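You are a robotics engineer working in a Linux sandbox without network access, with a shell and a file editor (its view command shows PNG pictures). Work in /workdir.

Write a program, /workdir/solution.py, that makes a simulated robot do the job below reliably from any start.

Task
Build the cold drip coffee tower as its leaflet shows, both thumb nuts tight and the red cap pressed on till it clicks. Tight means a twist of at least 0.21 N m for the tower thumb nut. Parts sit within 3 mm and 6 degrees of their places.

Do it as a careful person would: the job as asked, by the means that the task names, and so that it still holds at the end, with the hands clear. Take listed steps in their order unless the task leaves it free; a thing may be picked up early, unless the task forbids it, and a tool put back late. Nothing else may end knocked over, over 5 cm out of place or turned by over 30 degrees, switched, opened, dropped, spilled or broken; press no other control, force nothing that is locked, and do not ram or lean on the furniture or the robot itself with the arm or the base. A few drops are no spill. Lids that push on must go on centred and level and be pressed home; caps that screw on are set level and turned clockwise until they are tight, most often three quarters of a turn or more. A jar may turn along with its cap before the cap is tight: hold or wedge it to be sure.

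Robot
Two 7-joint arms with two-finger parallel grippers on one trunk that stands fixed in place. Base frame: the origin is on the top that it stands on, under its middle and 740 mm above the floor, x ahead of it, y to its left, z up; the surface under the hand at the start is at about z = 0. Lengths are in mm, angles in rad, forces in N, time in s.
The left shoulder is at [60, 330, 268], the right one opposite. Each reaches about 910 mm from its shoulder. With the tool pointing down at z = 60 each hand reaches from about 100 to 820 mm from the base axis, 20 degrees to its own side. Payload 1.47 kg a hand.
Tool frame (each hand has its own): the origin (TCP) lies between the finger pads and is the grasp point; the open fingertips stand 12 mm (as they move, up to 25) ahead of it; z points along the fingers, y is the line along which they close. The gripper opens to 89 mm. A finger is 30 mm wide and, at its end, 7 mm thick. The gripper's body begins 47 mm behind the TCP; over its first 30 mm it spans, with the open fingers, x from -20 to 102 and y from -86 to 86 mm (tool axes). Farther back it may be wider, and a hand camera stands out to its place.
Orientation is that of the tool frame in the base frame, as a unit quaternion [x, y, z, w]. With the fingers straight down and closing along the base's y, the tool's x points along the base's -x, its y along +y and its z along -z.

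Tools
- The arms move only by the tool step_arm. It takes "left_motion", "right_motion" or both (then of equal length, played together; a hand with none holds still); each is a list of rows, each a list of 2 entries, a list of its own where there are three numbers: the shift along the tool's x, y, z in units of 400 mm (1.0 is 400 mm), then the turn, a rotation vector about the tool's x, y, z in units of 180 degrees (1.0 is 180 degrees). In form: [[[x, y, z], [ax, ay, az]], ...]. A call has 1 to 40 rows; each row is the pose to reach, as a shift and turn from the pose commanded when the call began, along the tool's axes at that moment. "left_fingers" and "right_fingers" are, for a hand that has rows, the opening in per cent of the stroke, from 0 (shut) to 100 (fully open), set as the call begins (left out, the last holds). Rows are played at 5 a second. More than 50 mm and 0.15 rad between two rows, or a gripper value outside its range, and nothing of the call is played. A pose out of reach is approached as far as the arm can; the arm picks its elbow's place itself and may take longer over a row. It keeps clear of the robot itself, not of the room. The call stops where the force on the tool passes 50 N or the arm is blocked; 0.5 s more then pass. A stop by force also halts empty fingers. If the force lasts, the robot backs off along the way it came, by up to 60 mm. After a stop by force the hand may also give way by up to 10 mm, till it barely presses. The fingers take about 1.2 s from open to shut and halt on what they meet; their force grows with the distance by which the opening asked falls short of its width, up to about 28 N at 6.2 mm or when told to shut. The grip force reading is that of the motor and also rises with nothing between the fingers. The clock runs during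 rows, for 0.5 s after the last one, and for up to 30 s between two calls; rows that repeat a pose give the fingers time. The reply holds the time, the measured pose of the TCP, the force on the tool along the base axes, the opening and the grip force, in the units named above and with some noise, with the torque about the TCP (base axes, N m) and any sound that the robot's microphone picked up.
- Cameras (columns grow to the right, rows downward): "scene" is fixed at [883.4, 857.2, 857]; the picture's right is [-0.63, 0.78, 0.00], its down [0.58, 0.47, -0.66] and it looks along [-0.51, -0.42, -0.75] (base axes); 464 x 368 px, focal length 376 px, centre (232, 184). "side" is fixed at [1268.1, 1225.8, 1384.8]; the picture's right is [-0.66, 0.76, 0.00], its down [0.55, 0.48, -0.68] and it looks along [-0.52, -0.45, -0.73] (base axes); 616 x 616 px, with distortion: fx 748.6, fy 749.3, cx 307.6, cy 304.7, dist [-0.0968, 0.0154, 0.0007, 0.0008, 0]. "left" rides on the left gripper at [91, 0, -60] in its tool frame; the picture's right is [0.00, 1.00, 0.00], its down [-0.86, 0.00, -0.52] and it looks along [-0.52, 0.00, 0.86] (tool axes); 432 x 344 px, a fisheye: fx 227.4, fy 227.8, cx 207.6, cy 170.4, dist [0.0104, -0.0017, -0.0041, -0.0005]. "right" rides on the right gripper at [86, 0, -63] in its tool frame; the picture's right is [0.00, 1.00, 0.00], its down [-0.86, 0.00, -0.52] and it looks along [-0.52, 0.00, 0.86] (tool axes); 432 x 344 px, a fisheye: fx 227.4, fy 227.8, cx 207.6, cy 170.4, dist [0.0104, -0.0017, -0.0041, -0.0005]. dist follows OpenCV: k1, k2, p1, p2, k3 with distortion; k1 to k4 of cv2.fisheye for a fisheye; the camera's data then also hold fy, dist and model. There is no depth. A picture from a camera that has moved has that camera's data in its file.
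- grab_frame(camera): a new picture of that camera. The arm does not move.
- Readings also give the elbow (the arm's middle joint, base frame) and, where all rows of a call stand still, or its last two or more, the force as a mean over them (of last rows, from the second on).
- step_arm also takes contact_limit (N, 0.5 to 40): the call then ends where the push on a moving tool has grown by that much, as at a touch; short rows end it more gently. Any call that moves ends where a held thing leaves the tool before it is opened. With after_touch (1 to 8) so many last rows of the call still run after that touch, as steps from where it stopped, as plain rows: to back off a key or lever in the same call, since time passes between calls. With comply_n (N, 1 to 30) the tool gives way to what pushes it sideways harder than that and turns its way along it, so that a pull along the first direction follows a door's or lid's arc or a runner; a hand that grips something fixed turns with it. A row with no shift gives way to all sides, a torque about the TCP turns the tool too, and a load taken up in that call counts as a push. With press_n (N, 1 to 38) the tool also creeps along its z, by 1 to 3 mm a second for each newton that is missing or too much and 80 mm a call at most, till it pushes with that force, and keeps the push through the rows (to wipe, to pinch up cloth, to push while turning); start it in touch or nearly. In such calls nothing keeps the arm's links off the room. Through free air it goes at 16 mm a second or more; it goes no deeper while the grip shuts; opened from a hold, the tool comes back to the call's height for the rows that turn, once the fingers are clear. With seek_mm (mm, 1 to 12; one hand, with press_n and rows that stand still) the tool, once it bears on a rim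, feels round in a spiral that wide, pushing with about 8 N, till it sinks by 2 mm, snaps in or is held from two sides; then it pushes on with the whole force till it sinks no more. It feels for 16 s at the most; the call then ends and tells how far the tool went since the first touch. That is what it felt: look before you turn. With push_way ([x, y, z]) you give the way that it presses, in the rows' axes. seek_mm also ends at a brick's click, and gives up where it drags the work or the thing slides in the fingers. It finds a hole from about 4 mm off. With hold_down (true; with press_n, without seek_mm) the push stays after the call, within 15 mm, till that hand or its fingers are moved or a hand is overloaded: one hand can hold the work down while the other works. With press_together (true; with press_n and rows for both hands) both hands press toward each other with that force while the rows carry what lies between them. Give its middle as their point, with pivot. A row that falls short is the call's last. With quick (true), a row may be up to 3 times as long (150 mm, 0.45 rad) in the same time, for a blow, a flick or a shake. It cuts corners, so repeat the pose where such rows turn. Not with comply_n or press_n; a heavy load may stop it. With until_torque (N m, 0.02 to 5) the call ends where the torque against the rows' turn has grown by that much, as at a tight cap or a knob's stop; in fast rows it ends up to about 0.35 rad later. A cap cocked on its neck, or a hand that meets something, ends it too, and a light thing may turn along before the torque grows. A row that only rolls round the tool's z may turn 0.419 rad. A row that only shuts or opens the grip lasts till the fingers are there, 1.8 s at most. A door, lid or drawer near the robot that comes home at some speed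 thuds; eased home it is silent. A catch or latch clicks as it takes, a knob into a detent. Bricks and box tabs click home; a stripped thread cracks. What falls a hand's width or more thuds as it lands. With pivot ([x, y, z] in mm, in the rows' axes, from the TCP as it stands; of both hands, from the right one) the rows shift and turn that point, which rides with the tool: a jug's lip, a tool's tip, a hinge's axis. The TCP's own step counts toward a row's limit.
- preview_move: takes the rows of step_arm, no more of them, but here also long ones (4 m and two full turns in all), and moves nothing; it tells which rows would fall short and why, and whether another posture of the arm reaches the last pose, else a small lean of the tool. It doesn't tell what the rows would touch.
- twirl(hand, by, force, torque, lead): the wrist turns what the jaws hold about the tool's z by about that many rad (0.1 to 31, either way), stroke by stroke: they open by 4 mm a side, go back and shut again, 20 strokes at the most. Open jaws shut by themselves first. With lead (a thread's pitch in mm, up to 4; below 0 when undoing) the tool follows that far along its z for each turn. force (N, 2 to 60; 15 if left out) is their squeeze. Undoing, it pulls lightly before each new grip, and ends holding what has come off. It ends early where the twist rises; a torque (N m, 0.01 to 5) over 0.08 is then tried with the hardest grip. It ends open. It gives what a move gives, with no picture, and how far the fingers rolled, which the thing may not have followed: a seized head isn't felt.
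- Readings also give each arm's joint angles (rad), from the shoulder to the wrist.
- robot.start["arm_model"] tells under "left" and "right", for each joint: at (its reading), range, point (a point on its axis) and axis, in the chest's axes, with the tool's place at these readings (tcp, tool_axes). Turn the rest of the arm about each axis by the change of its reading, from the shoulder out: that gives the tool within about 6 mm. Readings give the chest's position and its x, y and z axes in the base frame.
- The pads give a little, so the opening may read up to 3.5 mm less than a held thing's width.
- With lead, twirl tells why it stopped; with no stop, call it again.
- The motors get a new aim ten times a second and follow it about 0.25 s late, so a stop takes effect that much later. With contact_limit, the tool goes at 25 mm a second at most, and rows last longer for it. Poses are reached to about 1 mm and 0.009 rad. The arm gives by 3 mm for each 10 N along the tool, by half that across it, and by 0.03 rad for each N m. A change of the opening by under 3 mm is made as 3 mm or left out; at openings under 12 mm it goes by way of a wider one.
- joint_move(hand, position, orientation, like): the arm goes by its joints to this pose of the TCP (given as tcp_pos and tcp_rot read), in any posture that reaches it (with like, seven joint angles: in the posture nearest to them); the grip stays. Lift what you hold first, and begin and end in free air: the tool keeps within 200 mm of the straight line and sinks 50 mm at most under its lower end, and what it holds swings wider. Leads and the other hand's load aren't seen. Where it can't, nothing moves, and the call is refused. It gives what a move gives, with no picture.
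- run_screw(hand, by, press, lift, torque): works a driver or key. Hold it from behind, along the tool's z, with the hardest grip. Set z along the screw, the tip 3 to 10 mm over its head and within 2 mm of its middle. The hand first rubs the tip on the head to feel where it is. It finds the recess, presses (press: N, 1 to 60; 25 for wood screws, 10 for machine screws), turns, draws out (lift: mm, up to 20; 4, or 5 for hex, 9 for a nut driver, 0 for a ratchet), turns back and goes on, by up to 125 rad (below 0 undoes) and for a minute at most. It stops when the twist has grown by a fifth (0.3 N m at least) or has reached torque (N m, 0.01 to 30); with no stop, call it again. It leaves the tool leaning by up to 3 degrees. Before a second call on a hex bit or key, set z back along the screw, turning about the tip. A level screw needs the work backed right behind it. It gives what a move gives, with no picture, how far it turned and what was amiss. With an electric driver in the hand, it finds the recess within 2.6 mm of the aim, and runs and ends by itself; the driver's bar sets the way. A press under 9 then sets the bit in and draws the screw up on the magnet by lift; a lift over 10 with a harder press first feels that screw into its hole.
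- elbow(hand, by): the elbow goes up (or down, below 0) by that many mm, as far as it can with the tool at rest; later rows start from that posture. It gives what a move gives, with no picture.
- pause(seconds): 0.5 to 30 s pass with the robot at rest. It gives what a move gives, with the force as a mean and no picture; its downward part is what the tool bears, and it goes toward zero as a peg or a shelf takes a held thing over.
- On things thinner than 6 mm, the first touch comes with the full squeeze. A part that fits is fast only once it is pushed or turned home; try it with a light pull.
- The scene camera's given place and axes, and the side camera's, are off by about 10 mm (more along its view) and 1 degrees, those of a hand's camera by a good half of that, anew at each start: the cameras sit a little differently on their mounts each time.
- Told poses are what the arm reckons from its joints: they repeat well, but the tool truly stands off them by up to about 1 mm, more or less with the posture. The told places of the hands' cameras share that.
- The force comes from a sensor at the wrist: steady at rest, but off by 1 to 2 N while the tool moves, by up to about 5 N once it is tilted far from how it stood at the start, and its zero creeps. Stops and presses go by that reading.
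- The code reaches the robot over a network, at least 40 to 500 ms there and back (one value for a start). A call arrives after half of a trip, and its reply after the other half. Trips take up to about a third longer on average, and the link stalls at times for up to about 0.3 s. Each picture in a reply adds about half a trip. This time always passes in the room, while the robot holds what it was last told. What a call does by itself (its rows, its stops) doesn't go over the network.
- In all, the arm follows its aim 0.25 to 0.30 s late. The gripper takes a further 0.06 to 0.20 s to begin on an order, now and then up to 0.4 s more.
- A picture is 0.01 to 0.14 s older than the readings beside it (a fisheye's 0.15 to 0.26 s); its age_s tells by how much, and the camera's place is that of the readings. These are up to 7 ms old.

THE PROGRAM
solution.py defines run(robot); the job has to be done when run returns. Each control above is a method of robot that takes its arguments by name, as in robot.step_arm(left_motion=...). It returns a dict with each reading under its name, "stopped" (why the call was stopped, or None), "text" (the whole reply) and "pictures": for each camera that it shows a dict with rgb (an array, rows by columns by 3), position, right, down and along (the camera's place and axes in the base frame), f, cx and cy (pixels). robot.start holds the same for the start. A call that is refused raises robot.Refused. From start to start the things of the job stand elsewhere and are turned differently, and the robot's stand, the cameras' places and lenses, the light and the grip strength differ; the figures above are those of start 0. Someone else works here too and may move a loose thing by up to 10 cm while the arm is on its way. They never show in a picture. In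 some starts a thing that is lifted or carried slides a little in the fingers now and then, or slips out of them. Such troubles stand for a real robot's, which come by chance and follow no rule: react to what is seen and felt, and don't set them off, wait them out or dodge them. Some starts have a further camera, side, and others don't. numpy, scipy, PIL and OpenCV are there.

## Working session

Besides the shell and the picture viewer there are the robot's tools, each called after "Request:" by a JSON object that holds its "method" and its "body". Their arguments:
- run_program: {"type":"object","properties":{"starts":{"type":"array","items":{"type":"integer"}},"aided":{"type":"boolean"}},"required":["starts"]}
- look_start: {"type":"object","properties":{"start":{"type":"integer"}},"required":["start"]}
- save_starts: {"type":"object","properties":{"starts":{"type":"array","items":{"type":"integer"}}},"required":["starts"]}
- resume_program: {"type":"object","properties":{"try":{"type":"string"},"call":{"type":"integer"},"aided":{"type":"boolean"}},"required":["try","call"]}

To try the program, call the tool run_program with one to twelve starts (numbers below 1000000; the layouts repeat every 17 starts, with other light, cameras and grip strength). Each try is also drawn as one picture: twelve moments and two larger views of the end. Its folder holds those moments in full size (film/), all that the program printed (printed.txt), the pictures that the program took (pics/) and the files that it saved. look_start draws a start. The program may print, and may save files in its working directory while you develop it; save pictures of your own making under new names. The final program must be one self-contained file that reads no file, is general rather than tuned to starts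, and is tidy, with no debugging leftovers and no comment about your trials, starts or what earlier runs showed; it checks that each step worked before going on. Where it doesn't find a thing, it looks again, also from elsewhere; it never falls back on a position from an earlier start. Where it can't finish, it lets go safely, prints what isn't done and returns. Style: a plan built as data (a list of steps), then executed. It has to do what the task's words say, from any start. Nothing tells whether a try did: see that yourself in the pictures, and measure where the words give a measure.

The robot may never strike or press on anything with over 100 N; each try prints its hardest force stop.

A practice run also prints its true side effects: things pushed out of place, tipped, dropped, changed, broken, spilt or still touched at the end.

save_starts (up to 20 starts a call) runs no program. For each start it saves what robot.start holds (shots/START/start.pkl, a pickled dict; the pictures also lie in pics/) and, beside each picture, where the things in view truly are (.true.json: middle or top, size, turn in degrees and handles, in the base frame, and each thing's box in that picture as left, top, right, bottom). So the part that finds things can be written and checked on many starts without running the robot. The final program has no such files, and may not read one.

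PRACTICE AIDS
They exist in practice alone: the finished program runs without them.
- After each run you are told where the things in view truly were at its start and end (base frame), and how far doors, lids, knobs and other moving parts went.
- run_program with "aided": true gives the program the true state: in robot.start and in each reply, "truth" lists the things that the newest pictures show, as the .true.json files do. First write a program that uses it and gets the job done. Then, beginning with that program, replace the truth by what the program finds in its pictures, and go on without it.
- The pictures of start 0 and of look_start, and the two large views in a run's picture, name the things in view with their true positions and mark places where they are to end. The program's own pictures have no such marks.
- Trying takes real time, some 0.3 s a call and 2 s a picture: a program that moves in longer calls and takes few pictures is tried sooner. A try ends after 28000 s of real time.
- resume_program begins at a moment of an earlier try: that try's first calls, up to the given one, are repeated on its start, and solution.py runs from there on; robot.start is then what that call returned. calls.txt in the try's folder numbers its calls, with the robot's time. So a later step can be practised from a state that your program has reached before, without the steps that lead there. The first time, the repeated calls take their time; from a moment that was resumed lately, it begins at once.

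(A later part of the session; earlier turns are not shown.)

```bash
cd /workdir/dev/src; cat 40_space.py 50_arm.py
```

```text
# ---------------------------------------------------------------- free space and paths

FAR = 60.0
LINK_MARGIN = 18.0
OWN_MARGIN = 30.0
TRAVEL_MARGIN = 18.0
JOINT_COST = np.array([1.0, 1.2, 0.8, 0.8, 0.6, 0.6, 0.25])


def block(x, y, z0, z1, radius=0.0, half=(0.0, 0.0), yaw=0.0, skin=0.0, bore=0.0):
    """An upright box with rounded corners: a cylinder if it has no sides, a ball if it is all skin."""
    return [x, y, np.cos(yaw), np.sin(yaw), *half, radius, z0, z1, skin, radius - bore if bore else 1e4]


def ball_blocks(balls, extra=0.0):
    return [block(x, y, z, z, skin=r + extra) for x, y, z, r in balls]


def thing_balls(thing):
    """Balls that cover a part, in its own axes."""
    balls = []
    for x, z0, z1, _, radius in thing.shape.tubes:
        layers = int(np.ceil((z1 - z0) / 12))
        half = (z1 - z0) / layers / 2
        for z in z0 + half * (2 * np.arange(layers) + 1):
            if radius < 16:
                balls.append((x, 0, z, np.hypot(radius, half)))
            else:
                balls += [(*([x, 0, z] + (radius - 7) * heading(a)), 10) for a in np.arange(10) * np.pi / 5]
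    return np.array(balls + [(*np.mean(box, 0), 14) for box in thing.shape.boxes])


def laden_balls(opening, part, hold):
    """Balls of a hand and of the part that it holds, in tool axes."""
    held = thing_balls(part)
    return np.vstack([hand_balls(opening), np.column_stack([hold(held[:, :3]), held[:, 3]])])


def thing_blocks(thing):
    pose = thing.pose
    if pose.tilt > 0.1:
        balls = thing_balls(thing)
        return ball_blocks(np.column_stack([pose(balls[:, :3]), balls[:, 3]]))
    z = pose.p[2]
    blocks = [block(*pose([x, 0, 0])[:2], z + z0, z + z1, radius, bore=bore)
              for x, z0, z1, bore, radius in thing.shape.tubes]
    return blocks + [block(*pose(np.add(low, high) / 2)[:2], z + low[2], z + high[2], 0, np.subtract(high, low)[:2] / 2,
                           pose.yaw) for low, high in thing.shape.boxes]


def distances(points, blocks):
    x, y, cos, sin, half_u, half_v, radius, z0, z1, skin, wall = blocks.T
    dx, dy, z = points[..., :1] - x, points[..., 1:2] - y, points[..., 2:3]
    u, v = np.abs(dx * cos + dy * sin) - half_u, np.abs(dy * cos - dx * sin) - half_v
    side = np.hypot(np.maximum(u, 0), np.maximum(v, 0)) + np.minimum(np.maximum(u, v), 0) - radius
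    side, height = np.maximum(side, -side - wall), np.maximum(z - z1, z0 - z)
    return np.hypot(np.maximum(side, 0), np.maximum(height, 0)) + np.minimum(np.maximum(side, height), 0) - skin


def gaps(balls, blocks):
    """For each set of balls, its least distance from the blocks (FAR at most)."""
    balls, blocks = np.asarray(balls, np.float32), np.asarray(blocks, np.float32).reshape(-1, 11)
    middle = balls[..., :3].mean(-2, keepdims=True)
    extent = (np.linalg.norm(balls[..., :3] - middle, axis=-1) + balls[..., 3]).max(-1)
    near = (distances(middle, blocks)[:, 0] < extent[:, None] + FAR).any(0)
    return (distances(balls, blocks[near]) - balls[..., 3:]).min((-2, -1), initial=FAR)


def hand_gaps(poses, balls, blocks):
    return gaps([np.column_stack([pose(balls[:, :3]), balls[:, 3]]) for pose in poses], blocks)


class Space:
    """The joint angles at which one arm is clear of the blocks and of itself; close: the hand may touch the blocks."""

    def __init__(self, chain, hand, blocks, close=False, leeway=5.0):
        bare, load = np.split(hand, [len(hand_balls(0))])
        self.bulk = np.vstack([bare[bare[:, 3] > 6], load - [0, 0, 0, OWN_MARGIN - 12]])
        self.chain, self.hand, self.close = chain, self.bulk if close else np.vstack([self.bulk, hand]), close
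        x, y, z = chain.shoulder
        self.blocks, self.leeway = np.array(blocks), leeway
        self.column = np.array([block(x, y, 0, 25, 66), block(x, y, 25, z, 52)])

    def spare(self, q):
        """By how many mm each posture is clear beyond the margins."""
        links, hand = self.chain.balls(np.atleast_2d(q), self.hand)
        inner, outer = links[:, :10], np.concatenate([links[:, -4:], hand[:, :len(self.bulk)]], 1)
        apart = np.linalg.norm(inner[:, :, None, :3] - outer[:, None, :, :3], axis=-1)
        own = np.minimum((apart - inner[:, :, None, 3] - outer[:, None, :, 3]).min((1, 2)), gaps(outer, self.column))
        spare = np.minimum(gaps(links[:, 2:], self.blocks) - LINK_MARGIN, own - OWN_MARGIN)
        return spare if self.close else np.minimum(spare, gaps(hand[:, len(self.bulk):], self.blocks) - TRAVEL_MARGIN)

    def admits(self, q):
        return (self.spare(q) > -self.leeway) & (self.chain.slack(q) > 0)

    def track(self, q, poses):
        """The postures along a run of tool poses, as far as the arm can follow it and stays clear."""
        postures = self.chain.follow(q, poses)
        return postures[np.cumprod(self.admits(postures)) > 0] if len(postures) else postures

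    def swivel(self, a, b, pose):
        """Small steps from one posture to another with the tool at rest, or None."""
        count = int(np.abs(b - a) @ JOINT_COST / 0.35) + 1
        way = [a]
        for left in range(count, 0, -1):
            way += list(self.track(way[-1] + (b - way[-1]) / left, [pose]))
        steps = np.abs(np.diff(way, axis=0)) @ JOINT_COST
        return way if len(way) > count and steps.max() < 0.6 else None

    def passes(self, a, b, floor=0.0):
        count = int(np.abs(b - a) @ [600, 600, 400, 500, 300, 300, 110] / 22) + 4
        q = np.linspace(a, b, count)
        return all(self.spare(q[k::4]).min() >= floor for k in (2, 0, 1, 3))

    def path(self, start, goal, tries=500):
        """Waypoints from start to goal: two trees are grown until they meet, then corners are cut."""
        floor = min(self.spare([start, goal]).min() - 1, 0)
        if self.passes(start, goal, floor):
            return [start, goal]
        dice = np.random.default_rng(0)
        trees = [[start]], [[goal]]
        for attempt in range(tries):
            near, far = trees[attempt % 2], trees[1 - attempt % 2]
            aim = start + dice.random() * (goal - start) + dice.normal(size=7) * dice.uniform(0.2, 1.0)
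            stem = min(near, key=lambda way: np.abs(way[-1] - aim) @ JOINT_COST)
            step = aim - stem[-1]
            node = stem[-1] + step * min(1, dice.uniform(0.2, 1.2) / np.linalg.norm(step))
            if self.chain.slack(node) < 0 or self.spare(node)[0] < 0 or not self.passes(stem[-1], node, floor):
                continue
            near.append(stem + [node])
            other = min(far, key=lambda way: np.abs(way[-1] - node) @ JOINT_COST)
            if self.passes(node, other[-1], floor):
                way = near[-1] + other[::-1]
                return self.shortened(way[::-1] if attempt % 2 else way, floor)
        return None

    def shortened(self, way, floor):
        for _ in range(3):
            k = 1
            while k < len(way) - 1:
                before, after = way[k - 1], way[k + 1]
                if self.passes(before, after, floor):
                    del way[k]
                    continue
                nearer = (2 * way[k] + before + after) / 4
                if self.spare(nearer)[0] > 0 and self.passes(before, nearer, floor) and self.passes(nearer, after, floor):
                    way[k] = nearer
                k += 1
        return way


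# ---------------------------------------------------------------- the arms

class Link:
    """The robot's controls, its latest readings and what it has heard."""

    def __init__(self, robot):
        self.robot, self.reading, self.heard = robot, robot.start, ""

    def call(self, control, **arguments):
        try:
            reply = getattr(self.robot, control)(**arguments)
        except self.robot.Refused as refusal:
            raise Trouble(f"{control} was refused: {refusal}") from refusal
        if "left_tcp_pos" in reply:
            self.reading = reply
        self.heard += str(reply.get("heard", ""))
        return reply

    @property
    def clicked(self):
        return "snap" in self.heard or "click" in self.heard


class Arm:
    """One arm. aim: the tool's commanded pose. load: the part that it holds. hold: that part's pose in tool axes."""

    def __init__(self, link, side):
        start = link.robot.start
        self.link, self.side = link, side
        self.mount = Mount(*[self.tool.inv() @ told_pose(start["pictures"][side])] * 2)
        self.chain = Chain(start["arm_model"][side], Pose(np.array(start["chest position"], float)))
        self.aim, self.rest, self.before = self.tool, self.q, self.q
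        self.load, self.hold, self.width = None, None, 0.0
        self.views, self.still = [], True
        self.shunned = []

    def read(self, name):
        return np.array(self.link.reading[f"{self.side}_{name}"], float)

    @property
    def q(self):
        return self.read("joint angles")

    @property
    def tool(self):
        return Pose(self.read("tcp_pos"), Rotation.from_quat(self.read("tcp_rot")).as_matrix())

    @property
    def opening(self):
        return float(self.read("opening"))

    @property
    def holding(self):
        return self.opening > 0.6 * self.width

    def grip(self, part):
        """Notes that the fingers have shut on a part."""
        self.load, self.hold, self.width = part, self.tool.inv() @ part.pose, self.opening

    def reach(self, point):
        return np.linalg.norm((point - self.chain.shoulder)[..., :2], axis=-1)

    def bearing(self, point):
        return angle_about(UP, heading(0), point - self.chain.shoulder)

    def shuns(self, postures):
        """Which of the postures are like one in which a move has failed."""
        return np.any([np.zeros(len(postures))] + [self.chain.apart(postures, bad) < 50 for bad in self.shunned], 0)

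    def hand(self):
        """Balls of the hand and of what it holds, in tool axes."""
        return laden_balls(self.opening, self.load, self.hold) if self.load else hand_balls(self.opening)

    def order(self, control, aim, **arguments):
        """Gives a control that takes the tool to a new aim; tells why it stopped short, or None."""
        self.before = self.q
        reply = self.link.call(control, **arguments)
        stopped = reply["stopped"] or next((f"blocked, {line}" for line in reply if "leant on" in line), None)
        self.aim = self.tool if stopped or np.linalg.norm(self.tool.p - aim.p) > 3 else aim
        self.still = False
        if self.load:
            self.load.pose = self.tool @ self.hold
            if stopped and "left the tool" in stopped:
                self.width = np.inf
            if not self.holding:
                raise Slip(f"the {self.load.kind} slipped out of the fingers")
        return stopped

    def glide_through(self, poses, opening=None, **options):
        """Moves the tool through poses, five a second; tells why it stopped short, or None."""
        start, shift = self.aim, poses[-1].p - self.aim.p
        ways = [start.inv() @ pose for pose in poses]
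        options[f"{self.side}_motion"] = [[list(way.p / 400), list(turn_of(way.R) / np.pi)] for way in ways]
        if opening is not None:
            options[f"{self.side}_fingers"] = float(np.clip(100 * opening / WIDEST, 0, 100))
        stopped = self.order("step_arm", poses[-1], **options)
        if stopped and "row's line" in stopped:
            self.aim = start.toward(poses[-1], (self.tool.p - start.p) @ shift / max(shift @ shift, 1e-6))
        return stopped

    def glide(self, goal, step=30.0, rest=0, **options):
        """Moves the tool along a straight line and rests there for some rows."""
        step = max(step, np.linalg.norm(goal.p - self.aim.p) / (38 - rest))
        stopped = self.glide_through(stepped([self.aim, goal], step) + [goal] * rest, **options)
        self.still = rest > 0 and not stopped
        return stopped

    def expect(self, goal, stopped):
        if stopped or np.linalg.norm(self.tool.p - goal.p) > 6:
            self.shunned.append(self.q)
            if "blocked" in (stopped or ""):
                back = self.before - self.q
                self.take_posture(self.q + back * 0.2 / max(np.abs(back).max(), 0.2))
            raise Trouble(f"the {self.side} hand did not get where it was sent ({stopped or 'out of reach'})")

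    def move(self, goal, **options):
        """A glide that is to meet nothing."""
        self.expect(goal, self.glide(goal, **options))

    def tour(self, poses):
        """Goes through poses, which are to meet nothing."""
        for first in range(0, len(poses), 22):
            rows = poses[first:first + 22]
            self.expect(rows[-1], self.glide_through(rows))

    def fingers(self, opening):
        self.glide(self.aim, opening=opening, rest=2 + int(abs(opening - self.opening) / 14))

    def take_posture(self, q):
        pose = self.chain.pose(q)
        return self.order("joint_move", pose, hand=self.side, position=list(pose.p), like=list(q),
                          orientation=list(Rotation.from_matrix(pose.R).as_quat()))

    def swing(self, way):
        """Follows waypoints of joint angles in short legs; tells whether the elbow kept to them."""
        for a, b in zip(way, way[1:]):
            legs = int(np.abs(b - a) @ JOINT_COST / 1.2) + 1
            for q in np.linspace(a, b, legs + 1)[1:]:
                self.expect(self.chain.pose(q), self.take_posture(q))
                if self.chain.apart(self.q, q) > 30:
                    return False
        return True

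    def look(self):
        """A picture, once the hand has been still for long enough."""
        if not self.still:
            self.link.call("pause", seconds=0.5)
            self.still = True
        picture = self.link.call("grab_frame", camera=self.side)["pictures"][self.side]
        return View(picture, self.mount, self.tool, self.opening)
```

```bash
cd /workdir/dev/src; cat 55_bench.py 60_scout.py
```

```text
# ---------------------------------------------------------------- the bench: where things are and how a hand gets there

LOOSE_TOP = 92.0
WALL_TRIM = 35.0
CARRY_STEP = 16.0
TRUNK = [block(0, 0, 0, 60, 55), block(-35, 0, 60, 135, 10, (70, 45))] + [
    block(22 - 0.245 * z, 0, z, z, skin=32) for z in range(140, 1000, 30)]
UNSEEN_ROOM = [block(1280, 0, 0, 280, half=(1000, 3000)), block(-1190, 0, 0, 2000, half=(1000, 3000))]


def level(height):
    return [block(0, 0, -100, height, half=(3000, 3000))]


def headroom(poses, hand, blocks):
    """How far a hand has to rise from each pose to be free to travel over blocks that stand on the table."""
    rises = np.full(len(poses), 315.0)
    for less in (160, 80, 40, 20, 10, 5):
        free = hand_gaps([pose.raised(dz - less) for pose, dz in zip(poses, rises)], hand, blocks) > TRAVEL_MARGIN + 2
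        rises -= less * free
    return rises


def awkwardness(swivels):
    """A posture is easiest with the wrist in the arm's plane, and nearly as easy with the wrist turned right over."""
    return np.minimum(0.5 * np.abs(swivels), 0.3 + 0.5 * (np.pi - np.abs(swivels)))


@dataclass(frozen=True)
class Approach:
    """A way straight down to a goal of the tool, from one posture to another."""
    cost: float
    goal: Pose
    top: np.ndarray
    bottom: np.ndarray


class Bench:
    """What stands on the table, and the two arms, of which one works while the other rests."""

    def __init__(self, robot):
        self.link = Link(robot)
        self.arms = [Arm(self.link, side) for side in HANDS]
        self.top, self.room = None, UNSEEN_ROOM
        self.loose, self.tower, self.furniture = [], [], []
        self.missing = BOLD_PARTS + FINE_PARTS

    @property
    def things(self):
        return self.tower + self.loose + self.furniture

    @property
    def base(self):
        return self.tower[0]

    def other(self, arm):
        return self.arms[arm is self.arms[0]]

    def handiest(self, point):
        """The arms, the one for which a point is neither near nor far first."""
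        return sorted(self.arms, key=lambda arm: abs(arm.reach(point) - 420))

    def floor_space(self, points):
        """How far points of the table top are from its edges and from the robot's feet."""
        feet = [TRUNK[0]] + [block(*arm.chain.shoulder[:2], 0, 25, 66) for arm in self.arms]
        tall = np.array([self.top, *feet]) + 1e4 * (np.eye(11)[8] - np.eye(11)[7])
        room = distances(points, tall)
        return np.minimum(-room[..., 0], room[..., 1:].min(-1))

    def besides(self, *parts):
        return [thing for thing in self.things if thing not in parts]

    def clutter(self, without=()):
        return [each for thing in self.besides(*without) for each in thing_blocks(thing)]

    def blocks(self, arm, without=()):
        """All that an arm is to keep clear of, but for the table."""
        other = self.other(arm)
        x, y, z = other.chain.shoulder
        links, hand = other.chain.balls(other.rest[None], hand_balls(WIDEST))
        blocks = TRUNK + self.room + [block(x, y, 0, z, 64)] + self.clutter([arm.load, *without])
        return blocks + ball_blocks(links[0], 15) + ball_blocks(hand[0][hand[0, :, 3] > 6], 25)

    def air(self, arm, hand):
        """The space in which an arm travels fast: over the height of the loose parts, wherever these may be."""
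        return Space(arm.chain, hand, self.blocks(arm) + level(LOOSE_TOP))

    def rise(self, arm):
        dz, = headroom([arm.aim], arm.hand(), self.clutter([arm.load]) + level(LOOSE_TOP))
        if dz:
            arm.glide(arm.aim.raised(dz), step=CARRY_STEP if arm.load else 30)

    def make_way(self, arm):
        """Takes the other arm to its place of rest."""
        other = self.other(arm)
        if other.chain.apart(other.q, other.rest) > 20:
            self.swing(other, other.rest)

    def travel(self, arm, q):
        self.make_way(arm)
        self.swing(arm, q)

    def swing(self, arm, q):
        self.rise(arm)
        air = self.air(arm, arm.hand())
        arm.shunned.append(q)
        for _ in range(3):
            way = air.path(arm.q, q)
            if way is None:
                break
            if arm.swing(way):
                arm.shunned.pop()
                return
        raise Trouble(f"there is no free path for the {arm.side} arm")

    def posture(self, arm, pose):
        """The easiest free posture for a pose in free air, or None."""
        postures, swivels = arm.chain.solve(pose)
        if not len(postures):
            return None
        free = self.air(arm, arm.hand()).spare(postures) > 3
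        costs = 2 * awkwardness(swivels) + 0.3 * np.abs(postures - arm.q) @ JOINT_COST + 0.1 / (arm.chain.slack(postures) + 0.1)
        return postures[free][costs[free].argmin()] if free.any() else None

    def park(self, arm):
        """Picks the arm's place of rest, as far out to its own side as there is room, and takes it there."""
        outward = np.sign(arm.chain.shoulder[1])
        for bearing in outward * np.arange(1.0, -0.1, -0.2):
            spot = arm.chain.shoulder + 380 * heading(bearing) + 200 * UP
            q = self.posture(arm, Pose(spot, fingers_down(bearing)))
            if q is not None:
                self.swing(arm, q)
                break
        arm.rest = arm.q

    def approaches(self, arm, goals, bare, laden, without=(), roll=0.0):
        """Ways to come straight down from free air to one of the goals (tool poses), the best first.

        bare: the hand's balls near the goal. laden: those with the part that it carries. roll: the turn that the
        wrist must have room for either way.
        """
        chain, blocks, air = arm.chain, self.blocks(arm, without), self.air(arm, laden)
        numbers = [k for k, gap in enumerate(hand_gaps(goals, bare, level(0))) if gap > 1 and len(chain.solve(goals[k].raised(30))[0])]
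        if not numbers:
            return []
        options = []
        for number, dz in zip(numbers, headroom([goals[k] for k in numbers], laden, self.clutter([arm.load]) + level(LOOSE_TOP))):
            gap = hand_gaps([goals[number].raised(z) for z in np.arange(0, dz + 12, 12)], bare, blocks).min()
            tops, swivels = chain.solve(goals[number].raised(dz))
            if gap > 2 and len(tops):
                options += [(q, number, dz, 8 / gap + awkwardness(swivel))
                            for q, swivel, spare in zip(tops, swivels, air.spare(tops)) if spare > -4]
        if not options:
            return []
        tops, numbers, rises, costs = (np.array(column) for column in zip(*options))
        places, axes = (np.array([getattr(goals[k], name) for k in numbers]) for name in "pR")
        near, q, fine, checked = Space(chain, bare, blocks + level(0), close=True), tops, ~arm.shuns(tops), [tops]
        for share in np.linspace(1, 0, 7)[1:]:
            q, there = chain.pursue(q, places + np.outer(share * (rises + 4) - 4, UP), axes)
            fine &= there & ~arm.shuns(q)
            checked.append(q)
        checked = checked[::3] + [q + angle * np.eye(7)[6] for angle in (-roll, roll) if roll]
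        spare, slack = (np.min([measure(each) for each in checked], 0) for measure in (near.spare, chain.slack))
        costs += 0.15 / (np.maximum(slack, 0) + 0.06) + 6 / (np.maximum(spare, -4) + 7)
        fine &= (spare > -4) & (slack > 0.02)
        return [Approach(costs[k], goals[numbers[k]], tops[k], q[k]) for k in np.argsort(costs) if fine[k]]

    def roll_room(self, arm, goal, part, side):
        """How far the hand can roll to one side about a goal at a part."""
        poses = [goal @ upright(0, 0, 0, side * angle) for angle in np.arange(8) * 0.2]
        hand, blocks = arm.hand(), self.blocks(arm, [part])
        reached = len(Space(arm.chain, hand, blocks, close=True).track(arm.q, poses))
        return 0.2 * max(np.cumprod(hand_gaps(poses, hand, blocks) > 2)[:reached].sum() - 1, 0)

    def lanes(self, arm, first, last, hand, part):
        """Runs of tool poses that carry a part between two postures: short, low and far from the table's edge first."""
        start, end = arm.chain.pose(first), arm.chain.pose(last)
        sweep = wrap(arm.bearing(end.p) - arm.bearing(start.p))
        rolled = sweep + last[6] - first[6]
        twist = rolled + wrap(angle_about(UP, start.R[:, 1], end.R[:, 1]) - rolled)
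        untwisted = Pose(end.p, spin(UP, -twist) @ end.R)
        unknown = level(LOOSE_TOP if self.missing else 16)
        shares = np.linspace(0, 1, 8 + int(np.linalg.norm(end.p - start.p) / 25))
        found = []
        for bulge in (0, -70, -140, 70, 150):
            reaches = np.interp(shares, [0, 1], [arm.reach(start.p), arm.reach(end.p)]) + bulge * np.sin(np.pi * shares)
            poses = [Pose(arm.chain.shoulder * FLAT + reach * heading(arm.bearing(start.p) + share * sweep),
                          spin(UP, share * twist) @ start.toward(untwisted, share).R) for share, reach in zip(shares, reaches)]
            heights = headroom([pose.raised(60) for pose in poses], hand, self.clutter([part]) + unknown) + 60
            heights[[0, -1]] = np.maximum(heights[[0, -1]], [start.p[2], end.p[2]])
            heights = np.max([heights, np.r_[heights[1:], 0], np.r_[0, heights[:-1]]], 0)
            heights = np.minimum(np.maximum.accumulate(heights), np.maximum.accumulate(heights[::-1])[::-1])
            places = np.array([pose.p for pose in poses])
            length = 100 + np.linalg.norm(np.diff(places, axis=0), axis=1).sum()
            risk = length * np.mean(heights + 3 * np.maximum(150 - self.floor_space(places), 0))
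            found.append((risk, [pose.raised(z) for pose, z in zip(poses, heights)]))
        return [stepped([start, *poses, end], CARRY_STEP) for _, poses in sorted(found, key=lambda lane: lane[0])]

    def haul(self, arm, first, last, drop, hand, part, leeway=5.0):
        """How to carry a part between two postures: tool poses, postures that swivel the elbow, more poses; or None.

        Any other posture will do for the last one if the tool can go down by drop from there.
        """
        space = Space(arm.chain, hand, self.blocks(arm, [part]) + level(0), True, leeway)
        fixtures, end = self.blocks(arm, self.things), arm.chain.pose(last)
        descent = stepped([end, end.raised(-drop)], 30)
        for poses in self.lanes(arm, first, last, hand, part):
            if hand_gaps(poses, hand, fixtures).min() < 3:
                continue
            out = space.track(first, poses + descent)
            if len(out) == len(poses + descent) and not arm.shuns(out[len(poses):]).any():
                return poses, [], []
            out, back = out[:len(poses)], space.track(last, poses[::-1])[::-1]
            skipped = len(poses) - len(back)
            meetings = sorted(range(skipped, len(out)), key=lambda k: np.abs(out[k] - back[k - skipped]) @ JOINT_COST)
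            for k in meetings[:12:4]:
                swivel = space.swivel(out[k], back[k - skipped], poses[k])
                if swivel:
                    return poses[:k + 1], swivel, poses[k + 1:]
        return None


# ---------------------------------------------------------------- looking for the parts

SURVEY_SPOTS = {"right": (400, -200), "left": (400, 380)}
SURVEY_HEIGHT = 420.0
FOUND, GONE = 0.38, -0.3    # scores of a thing's outline on a chart
BORNE_OUT = 0.28            # agreement of a thing's edges with a picture
FRAME = ("base", "shelf", "sleeve", "nut")


class Scout:
    """Finds the table, the leaflet and the parts, and keeps the bench's record of them true."""

    def __init__(self, bench):
        self.bench, self.last_seen = bench, {}

    def look_round(self, arm, spot, height, count):
        """Pictures all round from over a spot."""
        bearing = arm.bearing(np.array([*spot, 0]))
        yaws = bearing - np.sign(arm.q[6] + 1e-9) * np.linspace(-np.pi, np.pi, 2 * count + 1)[1::2]
        views = []
        for yaw in yaws:
            q = self.bench.posture(arm, Pose(np.array([*spot, height]), fingers_down(yaw)))
            if q is not None:
                self.bench.travel(arm, q)
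                if arm.opening < WIDEST - 1:
                    arm.fingers(WIDEST)
                views.append(arm.look())
        return views

    def survey(self):
        bench = self.bench
        for arm in bench.arms[::-1]:
            arm.views = self.look_round(arm, SURVEY_SPOTS[arm.side], SURVEY_HEIGHT, 4)
            arm.rest = arm.q
            if not arm.views:
                raise Trouble(f"the {arm.side} hand has no room to look round")
            arm.mount.paint = table_paint(arm.views)
            place_camera(arm.views)
        views = bench.arms[0].views + bench.arms[1].views
        self.find_room(Chart(views, (300, 300), 1000, 8))
        for kinds, cell in ((BOLD_PARTS, 5), (BOLD_PARTS + FINE_PARTS, 3.5)):
            chart = Chart(views, bench.top[:2], 770, cell)
            for thing in bench.things:
                chart.explain(thing)
            self.identify(chart, kinds)
            for arm in bench.arms[::-1]:
                calibrate(arm.views, bench.tower + bench.loose, (5, 3, 2, 1.5))
        for arm in bench.arms[::-1]:
            bench.park(arm)

    def find_room(self, chart):
        """The table top, the wall along its back edge and the leaflet's easel."""
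        bench = self.bench
        bare = cv2.morphologyEx(np.uint8(chart.bare), cv2.MORPH_OPEN, np.ones((4, 4)))
        count, labels, stats, _ = cv2.connectedComponentsWithStats(cv2.morphologyEx(bare, cv2.MORPH_CLOSE, np.ones((7, 7))))
        if count < 2:
            raise Trouble("the table top was not seen")
        cells = chart.ground[labels == 1 + stats[1:, cv2.CC_STAT_AREA].argmax()]
        centre, sides, degrees = cv2.minAreaRect(np.float32(cells[:, :2]))
        along = np.pi / 2 + wrap(np.radians(degrees) - np.pi / 2 * (sides[0] > sides[1]), np.pi)
        table = upright(*centre, 0, along)
        bench.top = block(*centre, 0, 0, half=(max(sides) / 2, min(sides) / 2), yaw=along)
        bench.room = [block(*table([0, min(sides) / 2 + 1000 - WALL_TRIM, 0])[:2], 0, 2000, half=(3000, 1000), yaw=along)]
        easels = [upright(0, 0, 0, along + skew) for skew in np.radians(np.arange(-21, 22, 3))]
        score, leaflet = max(chart.search("leaflet", easels, bench.floor_space(chart.ground) > 0, 3),
                             key=lambda trial: trial[0], default=(0, None))
        if score > 0.25:
            bench.furniture.append(leaflet)

    def identify(self, chart, kinds, fallen=False):
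        """Searches a chart for those of these kinds that are missing."""
        bench = self.bench
        allowed = bench.floor_space(chart.ground) > 0
        for kind in kinds:
            if kind not in bench.missing:
                continue
            trials = [trial for poses in stances(kind, fallen)
                      for trial in chart.search(kind, poses, allowed, 5 if COLOURS[kind] is BRASS else 2)]
            for score, thing in sorted(trials, key=lambda trial: -trial[0]):
                if score > FOUND and score + 0.05 > self.rival_score(chart, thing):
                    chart.explain(thing)
                    bench.missing.remove(kind)
                    (bench.tower if kind == "base" else bench.loose).append(thing)
                    break

    def rival_score(self, chart, thing):
        """How well another missing part of the same colour fits at a thing's place."""
        rivals = {kind for kind in self.bench.missing if kind != thing.kind and COLOURS[kind] is COLOURS[thing.kind] is BRASS}
        return max((chart.match(Thing(kind, upright(*thing.pose.p[:2])), chart.layers(kind), 10)[0] for kind in rivals), default=0)

    def forget(self, part):
        if part in self.bench.loose:
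            self.bench.loose.remove(part)
            self.bench.missing.append(part.kind)
            self.last_seen[part.kind] = part.pose.p * FLAT

    def take_stock(self, views, centre, reach, wanted=None):
        """Drops the loose parts that the pictures show to be gone (or the wanted one, unless it shows); gives their chart."""
        bench = self.bench
        chart = Chart(views, centre, reach, reach / 100)
        for thing in bench.tower + bench.furniture:
            chart.explain(thing)
        for part in [part for part in bench.loose if np.abs(part.pose.p[:2] - centre[:2]).max() < reach]:
            score, pose = chart.match(part, chart.layers(part.kind), 8)
            if score < (FOUND if part is wanted else GONE):
                self.forget(part)
            elif part is wanted:
                part.pose = pose
        for part in bench.loose:
            chart.explain(part)
        return chart

    def look_over(self, spot, height):
        """Pictures all round from as nearly over a spot as an arm gets."""
        for arm in self.bench.handiest(spot):
            away = (spot - arm.chain.shoulder) * FLAT
            post = arm.chain.shoulder + unit(away) * np.clip(np.linalg.norm(away), 280, 600)
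            views = self.look_round(arm, post[:2], height, 3)
            if len(views) > 1:
                return views
        return []

    def hunt(self, kind):
        """Looks for a missing part, first where it was last seen and then all over the table."""
        bench, wanted = self.bench, self.bench.missing.count(kind)
        x, y, cos, sin, length, depth = bench.top[:6]
        spots = [upright(x, y, 0, np.arctan2(sin, cos))([u * length, v * depth, 0])
                 for v in (-0.45, 0.3) for u in (-0.15, 0.25, -0.6, 0.6)]
        if kind in self.last_seen:
            near = self.last_seen[kind]
            spots = [near] + sorted(spots, key=lambda spot: np.linalg.norm(spot - near))
        for spot in spots:
            views = self.look_over(spot, 300) or self.look_over(spot, SURVEY_HEIGHT)
            if views:
                chart, known = self.take_stock(views, spot, 330), list(bench.loose)
                self.identify(chart, BOLD_PARTS + FINE_PARTS, fallen=True)
                for part in bench.loose[len(known):]:
                    self.examine(part, views)
            if bench.missing.count(kind) < wanted:
                return

    def examine(self, part, far_views):
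        """Finds out from close by which way up a part rests."""
        middle, others = part.pose(np.vstack(pieces(part.kind))).mean(0) * FLAT, self.bench.besides(part)
        views = self.look_over(middle, 140) or self.look_over(middle, 200) or far_views
        chart = Chart(views, middle, 150, 2)
        for thing in others:
            chart.explain(thing)
        layers, verdicts = chart.layers(part.kind), []
        for poses in stances(part.kind, fallen=True):
            matches = sorted((chart.match(Thing(part.kind, pose.shifted(middle)), layers, 30) for pose in poses),
                             key=lambda match: -match[0])
            for score, pose in matches[:4]:
                borne, pose = best_fit(views, part.kind, [pose], standing(Thing(part.kind, pose), 10), others, (6, 4, 2.5, 1.5))
                verdicts.append((borne + 0.5 * score + 0.02 * (pose.tilt < 0.1), score, pose))
        _, score, part.pose = max(verdicts, key=lambda verdict: verdict[0])
        if score < 0.7 * FOUND:
            self.forget(part)

    def measure(self, view, part, stray):
        """Fits a part on the table to one picture, from several places along the line of sight."""
        toward = unit((view.camera.p - part.pose.p) * FLAT)
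        poses = [part.pose.shifted(by * toward) for by in (0, -4, 4)]
        _, part.pose = best_fit([view], part.kind, poses, standing(part, stray), self.bench.besides(part))

    def follow_tower(self, view):
        """Measures the base anew, together with the frame that is built on it; all the tower's parts move along."""
        bench = self.bench
        seats = [bench.base.pose.inv() @ part.pose for part in bench.tower]
        shapes = [(part.shape if part.kind in FRAME else Shape(part.shape.tubes)).moved(*seat.p[::2])
                  for part, seat in zip(bench.tower, seats)]
        before, others = bench.base.pose, bench.besides(*bench.tower)

        def fitted(pose):
            whole = Thing("base", upright(*pose.p[:2], 0, pose.yaw), sum(shapes, Shape()))
            edges = fit([(view, whole)], {whole: np.array([3, 3, 0.5, 0, 0, 0.03])}, others, (6, 4, 2.5, 1.5, 1.5))
            return agreement(edges), whole.pose

        score, pose = fitted(before)
        if score < BORNE_OUT:
            chart = Chart([view], before.p, 280, 3)
            layers = chart.layers("base")
            matches = [chart.match(Thing("base", before @ upright(0, 0, 0, yaw)), layers, 120) for yaw in np.arange(-5, 6) / 10]
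            score, pose = fitted(max(matches, key=lambda match: match[0])[1])
        if score >= BORNE_OUT:
            for part, seat in zip(bench.tower, seats):
                part.pose = pose @ seat
        if np.linalg.norm(bench.base.pose.p - before.p) > 15:
            raise Trouble("the tower has moved")
```

```bash
cd /workdir/dev/src; cat 70_build.py
```

```text
# ---------------------------------------------------------------- handling the parts

@dataclass(frozen=True)
class Grip:
    width: float
    height: float     # over the part's foot: of the fingertips if it stands, of the pads if it lies on its side


GRIPS = {
    "carafe": Grip(58, 26), "shelf": Grip(16.5, 2), "cup": Grip(48.4, 33), "sieve": Grip(11.2, 51.5),
    "spreader": Grip(52, 2), "sleeve": Grip(22, 48), "nut": Grip(30, 2), "jar": Grip(58.4, 36),
    "valve": Grip(7.8, 60), "lid": Grip(58, 7.5), "cap": Grip(21.4, 2.5),
}
SIDE_GRIPS = {
    "carafe": Grip(58, 34), "cup": Grip(48.4, 53), "sieve": Grip(8, 33), "spreader": Grip(52, 20), "sleeve": Grip(15.6, 38),
    "nut": Grip(30, 20), "jar": Grip(58.4, 45), "valve": Grip(7.8, 37), "lid": Grip(58, 21), "cap": Grip(21.4, 16),
}
YAWS = np.radians(np.arange(0, 360, 15))
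PITCHES = (0, 0.25, -0.25, 0.5, -0.5)
SEARCH = [radius * heading(2 * np.pi * k / count) for radius, count in ((1.2, 6), (2.3, 10), (3.4, 14)) for k in range(count)]
ROOM_TO_TAKE, ROOM_TO_LEAVE = 18.0, 8.0
HOVER = 18.0
STRAINED = 1.8
HEADLONG = 2.5
LEAD = 1.25 / (2 * np.pi)    # of the posts' thread, in mm a radian
TWIST = 0.28
UNLIKENESS = np.float32([0.1, 0, 0.4, 0, 0.5, 0.1, 0.08])


@dataclass(frozen=True)
class Grasp:
    """The tool's pose in a part's axes (standing for all the part's likenesses) and the width between the fingers."""
    tool: Pose
    width: float

    def opening(self, room):
        return min(self.width + room, WIDEST)


def grasp_at(tips, axes, width):
    return Grasp(Pose(tips, axes) @ Pose(-fingertip(width) * UP), width)


def leaning_grasp(tips, yaw, pitch, width):
    """A grasp across a part's axis; where the fingers have to stay high for their lean, their lower half grips."""
    axes, least = fingers_down(yaw, pitch), 2 + 15 * abs(np.sin(pitch))
    aside = 6 * np.sign(axes[2, 0]) * (least > tips + 4)
    return grasp_at(max(tips, least) * UP + aside * heading(yaw), axes, width)


def grasps(kind):
    """The grasps with which a part can be fitted into the tower."""
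    grip = GRIPS[kind]
    if kind == "shelf":
        return [grasp_at(28.6 * heading(at) + grip.height * UP, fingers_down(at + side * np.pi / 2), grip.width)
                for at, side in ((np.radians(80), 1), (np.radians(100), -1))]
    return [leaning_grasp(grip.height, 0, pitch, grip.width) for pitch in PITCHES]


def passing_grasps(kind):
    """Further grasps, good enough to take a part to a better place on the table."""
    grip = GRIPS[kind]
    if kind == "shelf":
        return [leaning_grasp(grip.height, yaw, pitch, 74) for pitch in PITCHES for yaw in (0, 0.7, -0.7)]
    return [leaning_grasp(grip.height, 0, pitch, grip.width) for pitch in (-0.8, 0.8)]


def side_grasps(part, leans):
    """Grasps across a fallen part that lean toward its top by these angles, with the camera on either side."""
    grip = SIDE_GRIPS[part.kind]
    point = part.pose(grip.height * UP) if part.pose.tilt < HEADLONG else part.pose.p * FLAT + 7 * UP
    toward = angle_about(UP, heading(np.pi / 2), part.pose.R[:, 1])
    found = []
    for lean in leans:
        back, across = (np.sin(angle) * heading(toward) + np.cos(angle) * UP for angle in (lean, lean - np.pi / 2))
        corner = point - (back + across) * min((point[2] - 2) / (back + across)[2], 10)
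        found += [Grasp(part.pose.inv() @ grasp_at(corner + 15 * across, axes, grip.width).tool, grip.width)
                  for axes in (fingers_down(toward + np.pi, lean), fingers_down(toward, -lean))]
    return found


def likenesses(kind, pose):
    """The poses that a part cannot be told apart in, as far as a grasp on it stays level."""
    yaws = (0, np.pi) if kind == "shelf" else YAWS if abs(pose.R[2, 2]) > 0.8 else (0,)
    return [pose @ upright(0, 0, 0, yaw) for yaw in yaws]


def rolled(pose, angle, step, lead=0.0):
    """Poses that roll the tool about its z in steps, and advance it by lead for each radian."""
    return [pose @ upright(0, 0, lead * part, part) for part in np.linspace(0, angle, int(abs(angle) / step) + 2)[1:]]


def roll_of(start, pose):
    return (start.inv() @ pose).yaw


def height_of(thing):
    return thing.pose(np.vstack(pieces(thing.kind)))[:, 2].max()


@dataclass(frozen=True)
class Errand:
    """One arm's way of taking a part from its origin to a place, with its postures over both."""
    arm: Arm
    grasp: Grasp
    origin: Pose
    above: np.ndarray
    place: Pose
    hover: np.ndarray


class Hands:
    """Picks parts up, sets them down and fits them together."""

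    def __init__(self, bench, scout):
        self.bench, self.scout = bench, scout

    def ways_to(self, arm, part, poses, grasp, room):
        """Approaches to a grasp on a part at any of these poses."""
        opening = grasp.opening(room)
        return self.bench.approaches(arm, [pose @ grasp.tool for pose in poses], hand_balls(opening),
                                     laden_balls(opening, part, grasp.tool.inv()), [part])

    def errand(self, part, arm, grasp, starts, ends, height):
        """Joins one of the approaches to a part's origin with one of those to its place; None if none can be joined."""
        if not starts or not ends:
            return None
        hold = grasp.tool.inv()
        hand = laden_balls(grasp.width, part, hold)
        firsts, lasts = (np.float32([way.bottom for way in ways]) for ways in (starts, ends))
        costs = np.add.outer([way.cost + 0.03 * np.abs(way.top - arm.q) @ JOINT_COST for way in starts], [way.cost for way in ends])
        costs += np.abs(firsts[:, None] - lasts) @ UNLIKENESS
        for _ in range(6):
            i, j = np.unravel_index(costs.argmin(), costs.shape)
            start, end = starts[i], ends[j]
            hover = arm.chain.follow(end.top, stepped([arm.chain.pose(end.top), end.goal.raised(height)], 30))
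            if len(hover) and self.bench.haul(arm, start.bottom, hover[-1], height + 4, hand, part):
                return Errand(arm, grasp, start.goal @ hold, start.top, end.goal @ hold, hover[-1])
            costs += 2 * np.outer(*(np.exp(-np.abs(rows - rows[k]) @ JOINT_COST) for rows, k in ((firsts, i), (lasts, j))))
        return None

    def choices(self, part, pose, options, room):
        """The arms and grasps with which a part can be handled at a pose, with their approaches; strained ones last."""
        strained = []
        for grasp in options:
            for arm in self.bench.handiest(pose.p):
                ways = self.ways_to(arm, part, likenesses(part.kind, pose), grasp, room)
                if ways and ways[0].cost < STRAINED + 8 / room:
                    yield arm, grasp, ways
                elif ways:
                    strained.append((arm, grasp, ways))
        yield from sorted(strained, key=lambda choice: choice[2][0].cost)

    def delivery(self, part, origin, height, placers):
        """The errand of the first of the placers that can take a part from an origin, or None."""
        origins = likenesses(part.kind, origin)
        errands = (self.errand(part, arm, grasp, self.ways_to(arm, part, origins, grasp, ROOM_TO_TAKE), ends, height)
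                   for arm, grasp, ends in placers)
        return next(filter(None, errands), None)

    def removal(self, part, places, pickers):
        """The errand of the first of the pickers that can take a part to one of these poses on the table, or None."""
        for arm, grasp, starts in pickers:
            lift = max(2 - hand_gaps([places[0] @ grasp.tool], finger_balls(grasp.width), level(0))[0], 0)
            ends = self.ways_to(arm, part, [place.raised(lift) for place in places], grasp, ROOM_TO_LEAVE)
            errand = lift < 10 and self.errand(part, arm, grasp, starts, ends, HOVER)
            if errand:
                return errand
        return None

    def free_spots(self, part, arms):
        """Bare places of the table, those that are easiest for these arms first."""
        bench = self.bench
        spots = np.array([(x, y, 0.0) for x in range(-100, 800, 50) for y in range(-600, 900, 50)])
        radius = np.ptp(np.vstack(pieces(part.kind)), axis=0).max() / 2
        clutter = np.array(bench.clutter([part]))
        clutter[:, 7] = 0
        room = np.minimum(bench.floor_space(spots) - 40, distances(spots, clutter).min(1)) - radius
        strain = sum((arm.reach(spots) - 420) ** 2 for arm in arms) / 100 ** 2
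        order = np.argsort(strain + 150 / np.maximum(room, 1) + np.linalg.norm(spots - part.pose.p, axis=1) / 150)
        return [upright(*spots[k], yaw) for k in order[room[order] > 20][:12]
                for yaw in ((0, np.pi / 2) if part.kind == "shelf" else (0,))]

    def fetch(self, part, place, height):
        """Brings a part to so high over its place; if no grasp suits both ends, by way of a free spot."""
        options = grasps(part.kind)
        placers, again = itertools.tee(self.choices(part, place, options, ROOM_TO_LEAVE))
        errand = self.delivery(part, part.pose, height, placers)
        if not errand:
            placers = list(again)[:2]
            pickers = list(itertools.islice(self.choices(part, part.pose, options + passing_grasps(part.kind), ROOM_TO_TAKE), 2))
            if not placers or not pickers:
                raise Trouble(f"no arm can {'take' if placers else 'set'} the {part.kind} there")
            for spot in self.free_spots(part, [pickers[0][0], placers[0][0]]):
                errand = self.delivery(part, spot, height, placers)
                passing = errand and self.removal(part, likenesses(part.kind, spot), pickers)
                if passing:
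                    self.take(part, passing)
                    self.set_down(passing.arm, passing.place)
                    break
            else:
                raise Trouble(f"there is no room to pass the {part.kind} on")
        self.take(part, errand)
        return errand

    def stand_up(self, part):
        """Gives a fallen part a quarter turn toward upright, or else lays it down where and how that is easier."""
        side = SIDE_TILTS[part.kind]
        tilts = (side, np.pi) if part.pose.tilt > HEADLONG else (0, side)
        for tilt, leans in zip(tilts, ((0.8, 1.0, 0.6), (0, 0.35, -0.35))):
            pickers = list(itertools.islice(self.choices(part, part.pose, side_grasps(part, leans), ROOM_TO_TAKE), 6))
            for spot in self.free_spots(part, [pickers[0][0]])[:6] if pickers else []:
                yaws = pickers[0][0].bearing(spot.p) + np.pi + np.arange(-2, 3) * 0.4 if tilt == tilts[1] else YAWS
                errand = self.removal(part, [spot @ resting(part.kind, tilt, yaw) for yaw in yaws], pickers)
                if errand:
                    self.take(part, errand)
                    self.set_down(errand.arm, errand.place)
                    return self.scout.forget(part)
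        raise Trouble(f"no arm can stand the {part.kind} up")

    def take(self, part, errand):
        """Picks a part up and carries it to over its place."""
        arm, grasp = errand.arm, errand.grasp
        part.pose = errand.origin
        self.bench.travel(arm, errand.above)
        arm.fingers(grasp.opening(ROOM_TO_TAKE))
        try:
            self.close_in(arm, part, grasp)
        except Trouble:
            self.scout.forget(part)
            raise
        self.scout.measure(arm.look(), part, 3)
        arm.grip(part)
        arm.move(arm.aim.raised(20), step=8)
        self.carry(arm, errand.place, errand.hover)

    def close_in(self, arm, part, grasp):
        self.confirm(arm, part)
        tips = (part.pose @ grasp.tool)(fingertip(grasp.width) * UP)
        arm.move((part.pose @ grasp.tool).raised(max(height_of(part) - tips[2], 0) + 18), step=20, rest=2)
        self.confirm(arm, part)
        arm.move(part.pose @ grasp.tool, step=5, contact_limit=8)
        arm.fingers(0)
        if abs(arm.opening + 0.8 - grasp.width) > 3:
            raise Trouble(f"the fingers shut to {arm.opening:.0f} mm on the {part.kind}")

    def confirm(self, arm, part):
        """Makes sure from above that a part is where it was, and measures it."""
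        view, before = arm.look(), part.pose
        chart = self.scout.take_stock([view], part.pose.p, 200, part)
        if part not in self.bench.loose:
            raise Trouble(f"the {part.kind} is not where it was")
        self.scout.identify(chart, BOLD_PARTS + FINE_PARTS)
        self.scout.measure(view, part, 10)
        if np.linalg.norm(part.pose.p - before.p) > 12:
            raise Trouble(f"the {part.kind} has moved")

    def carry(self, arm, place, last):
        drop = (arm.chain.pose(last) @ arm.hold).p[2] - place.p[2] + 4
        hauls = (self.bench.haul(arm, arm.q, last, drop, arm.hand(), arm.load, leeway) for leeway in (5, 12))
        before, swivel, after = next(filter(None, hauls), ([], [], []))
        arm.tour(before)
        if not before or not arm.swing(swivel):
            arm.shunned.append(last)
            raise Trouble(f"there is no free way for the {arm.load.kind}")
        arm.tour(after)

    def set_down(self, arm, spot):
        """Sets the held part on the table right under it."""
        part = arm.load
        self.sight_load(arm, arm.look())
        goal = spot @ arm.hold.inv()
        arm.glide(goal.raised(-min(hand_gaps([goal], finger_balls(arm.opening), level(0))[0] - 1, 5)), step=1.5, contact_limit=4)
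        self.let_go(arm)
        part.pose = upright(*spot.p[:2], 0, spot.yaw)

    def put_away(self, arm):
        """Takes the held part to a free spot and leaves it there."""
        part, hand = arm.load, Grasp(arm.hold.inv(), arm.opening)
        self.bench.rise(arm)
        tilt = part.pose.tilt * (part.pose.tilt > 0.5)
        for spot in self.free_spots(part, [arm]):
            places = [spot @ resting(part.kind, tilt, yaw) for yaw in YAWS]
            errand = self.removal(part, places, [(arm, hand, [Approach(0, arm.aim, arm.q, arm.q)])])
            if errand:
                self.carry(arm, errand.place, errand.hover)
                return self.set_down(arm, errand.place)
        raise Trouble(f"there is no room to put the {part.kind} down")

    def unload(self):
        """As a last resort, lowers what a hand holds onto whatever is under it."""
        for arm in self.bench.arms:
            if arm.load:
                arm.glide(arm.aim.raised(-arm.load.pose.p[2] - 2), step=3, contact_limit=4)
                self.let_go(arm)

    def let_go(self, arm):
        arm.load = None
        if arm.opening > 3:
            arm.fingers(min(arm.opening + 1 + ROOM_TO_LEAVE, WIDEST))
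        arm.move(arm.aim.raised(25), step=10, rest=2)

    def sight_load(self, arm, view):
        """Measures how the held part sits in the fingers, where it may have slid."""
        part, others, held = arm.load, self.bench.besides(arm.load), arm.tool @ arm.hold
        spread = np.array([0.8, 0.8, 1.5, 0.02, 0.02, 0.03 * (part.kind == "shelf")])
        firm, part.pose = best_fit([view], part.kind, [held], spread * [1, 1, 0.07, 1, 1, 1], others)
        slides = [held.raised(-by) for by in (2.5, 5, 7.5, 10)]
        if firm < BORNE_OUT:
            slides += [held.shifted(by * arm.tool.R[:, 0]) for by in (-6, -3, 3, 6)]
        score, pose = best_fit([view], part.kind, slides, spread, others)
        if score > firm + 0.05:
            part.pose = pose
        arm.hold = arm.tool.inv() @ part.pose
        return max(firm, score)

    def place_of(self, step):
        base = self.bench.base.pose
        return upright(*base([step.x, 0, 0])[:2], step.seat, base.yaw)

    def sight(self, arm, step):
        """Measures the held part and what is to take it in one picture, so that the camera's errors cancel.

        Gives the place to aim at: in line with the mate, and as near the base's axis as the play allows.
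        """
        bench, view = self.bench, arm.look()
        self.scout.follow_tower(view)
        self.sight_load(arm, view)
        if step.mate == "base":
            return self.place_of(step)
        built = [part for part in bench.tower if part.kind in ("base", step.mate)][-1]
        spread = np.array([1, 1, 0.2, 0, 0, 0.005 * (step.mate == "posts")])
        _, mate = best_fit([view], step.mate, [built.pose], spread, bench.besides(built), (2.5, 1.5, 1.5))
        place = upright(*mate([step.x, 0, 0])[:2], step.seat, mate.yaw)
        off = (self.place_of(step).p - place.p) * FLAT
        return place.shifted(unit(off) * min(np.linalg.norm(off), step.play))

    def seat(self, arm, step, likeness):
        """Lowers the held part into its place, feeling round for the way in wherever it comes to rest too high."""
        twist = upright(0, 0, 0, likeness.yaw - self.bench.base.pose.yaw)
        ledges = np.subtract(step.ledges, step.seat)
        arm.move((self.sight(arm, step) @ twist @ arm.hold.inv()).raised(ledges[0] + 4), step=3, rest=2)
        place = self.sight(arm, step) @ twist
        arm.move((place @ arm.hold.inv()).raised(ledges[0] + 2), step=3)
        untried, offset, rim = list(SEARCH), np.zeros(3), ledges[0]
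        for probe in range(2 * len(SEARCH)):
            goal = (place @ arm.hold.inv()).shifted(offset)
            height = self.lower(arm, goal, ledges)
            if height < min(0.45 * ledges[-1], 8):
                return
            push = arm.read("contact_force") * FLAT
            if height < rim - 5.5:
                untried, rim = [offset + each for each in SEARCH], height
            arm.glide(goal.raised(height + 1.5), step=2)
            if probe % 8 == 2:
                self.sight_load(arm, arm.look())
            elif untried:
                lead = offset + 1.2 * unit(push) if np.linalg.norm(push) > 1.5 else np.mean(untried, 0)
                offset = untried.pop(np.linalg.norm(untried - lead, axis=1).argmin())
            else:
                break
            aside = (place @ arm.hold.inv()).shifted(offset)
            arm.glide(aside.raised(arm.aim.p[2] - aside.p[2]), step=1, contact_limit=4)
        raise Trouble(f"the {arm.load.kind} does not go in")

    def lower(self, arm, goal, ledges):
        """Goes down toward the goal till something is met, slowly where that may be; gives the height left."""
        slow = [(ledge + 4, ledge - 5) for ledge in ledges] + [(7, -3)]
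        heights = [arm.aim.p[2] - goal.p[2]]
        while heights[-1] > -3:
            heights.append(heights[-1] - (1.4 if any(high + 3 > heights[-1] > low for high, low in slow) else 4))
        for first in range(1, len(heights), 38):
            if arm.glide_through([goal.raised(height) for height in heights[first:first + 38]], contact_limit=4):
                break
        return arm.tool.p[2] - goal.p[2]

    def screw(self, arm, nut, middle, way):
        """Turns a nut on stroke by stroke, briskly till near the end of its way; tells whether it has taken the twist."""
        back, forth = (self.bench.roll_room(arm, middle, nut, side) for side in (-1, 1))
        stroke, opening, start = back + forth, arm.opening, middle @ upright(0, 0, 0, -back)
        if stroke < 0.7:
            arm.shunned.append(arm.q)
            raise Trouble("the wrist has no room to turn")
        for turned in np.arange(0, way + 12, stroke):
            arm.expect(start, arm.glide_through([arm.aim] * 2 + rolled(arm.aim, -roll_of(start, arm.aim), 0.4), opening))
            arm.glide(start, opening=0, rest=2)
            if abs(arm.opening + 0.8 - GRIPS["nut"].width) > 3:
                raise Trouble(f"the fingers shut to {arm.opening:.0f} mm on the nut")
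            idle = arm.read("moment")[2]
            arm.glide_through(rolled(start, stroke, 0.4 if turned + stroke < way - 5 else 0.15, LEAD), until_torque=0.12)
            for pose in rolled(arm.aim, max(stroke - roll_of(start, arm.aim), 0), 0.06)[:10]:
                if arm.read("moment")[2] - idle > TWIST:
                    return True
                if roll_of(start, pose) < stroke - 0.02:
                    arm.glide_through([pose])
        return False
```

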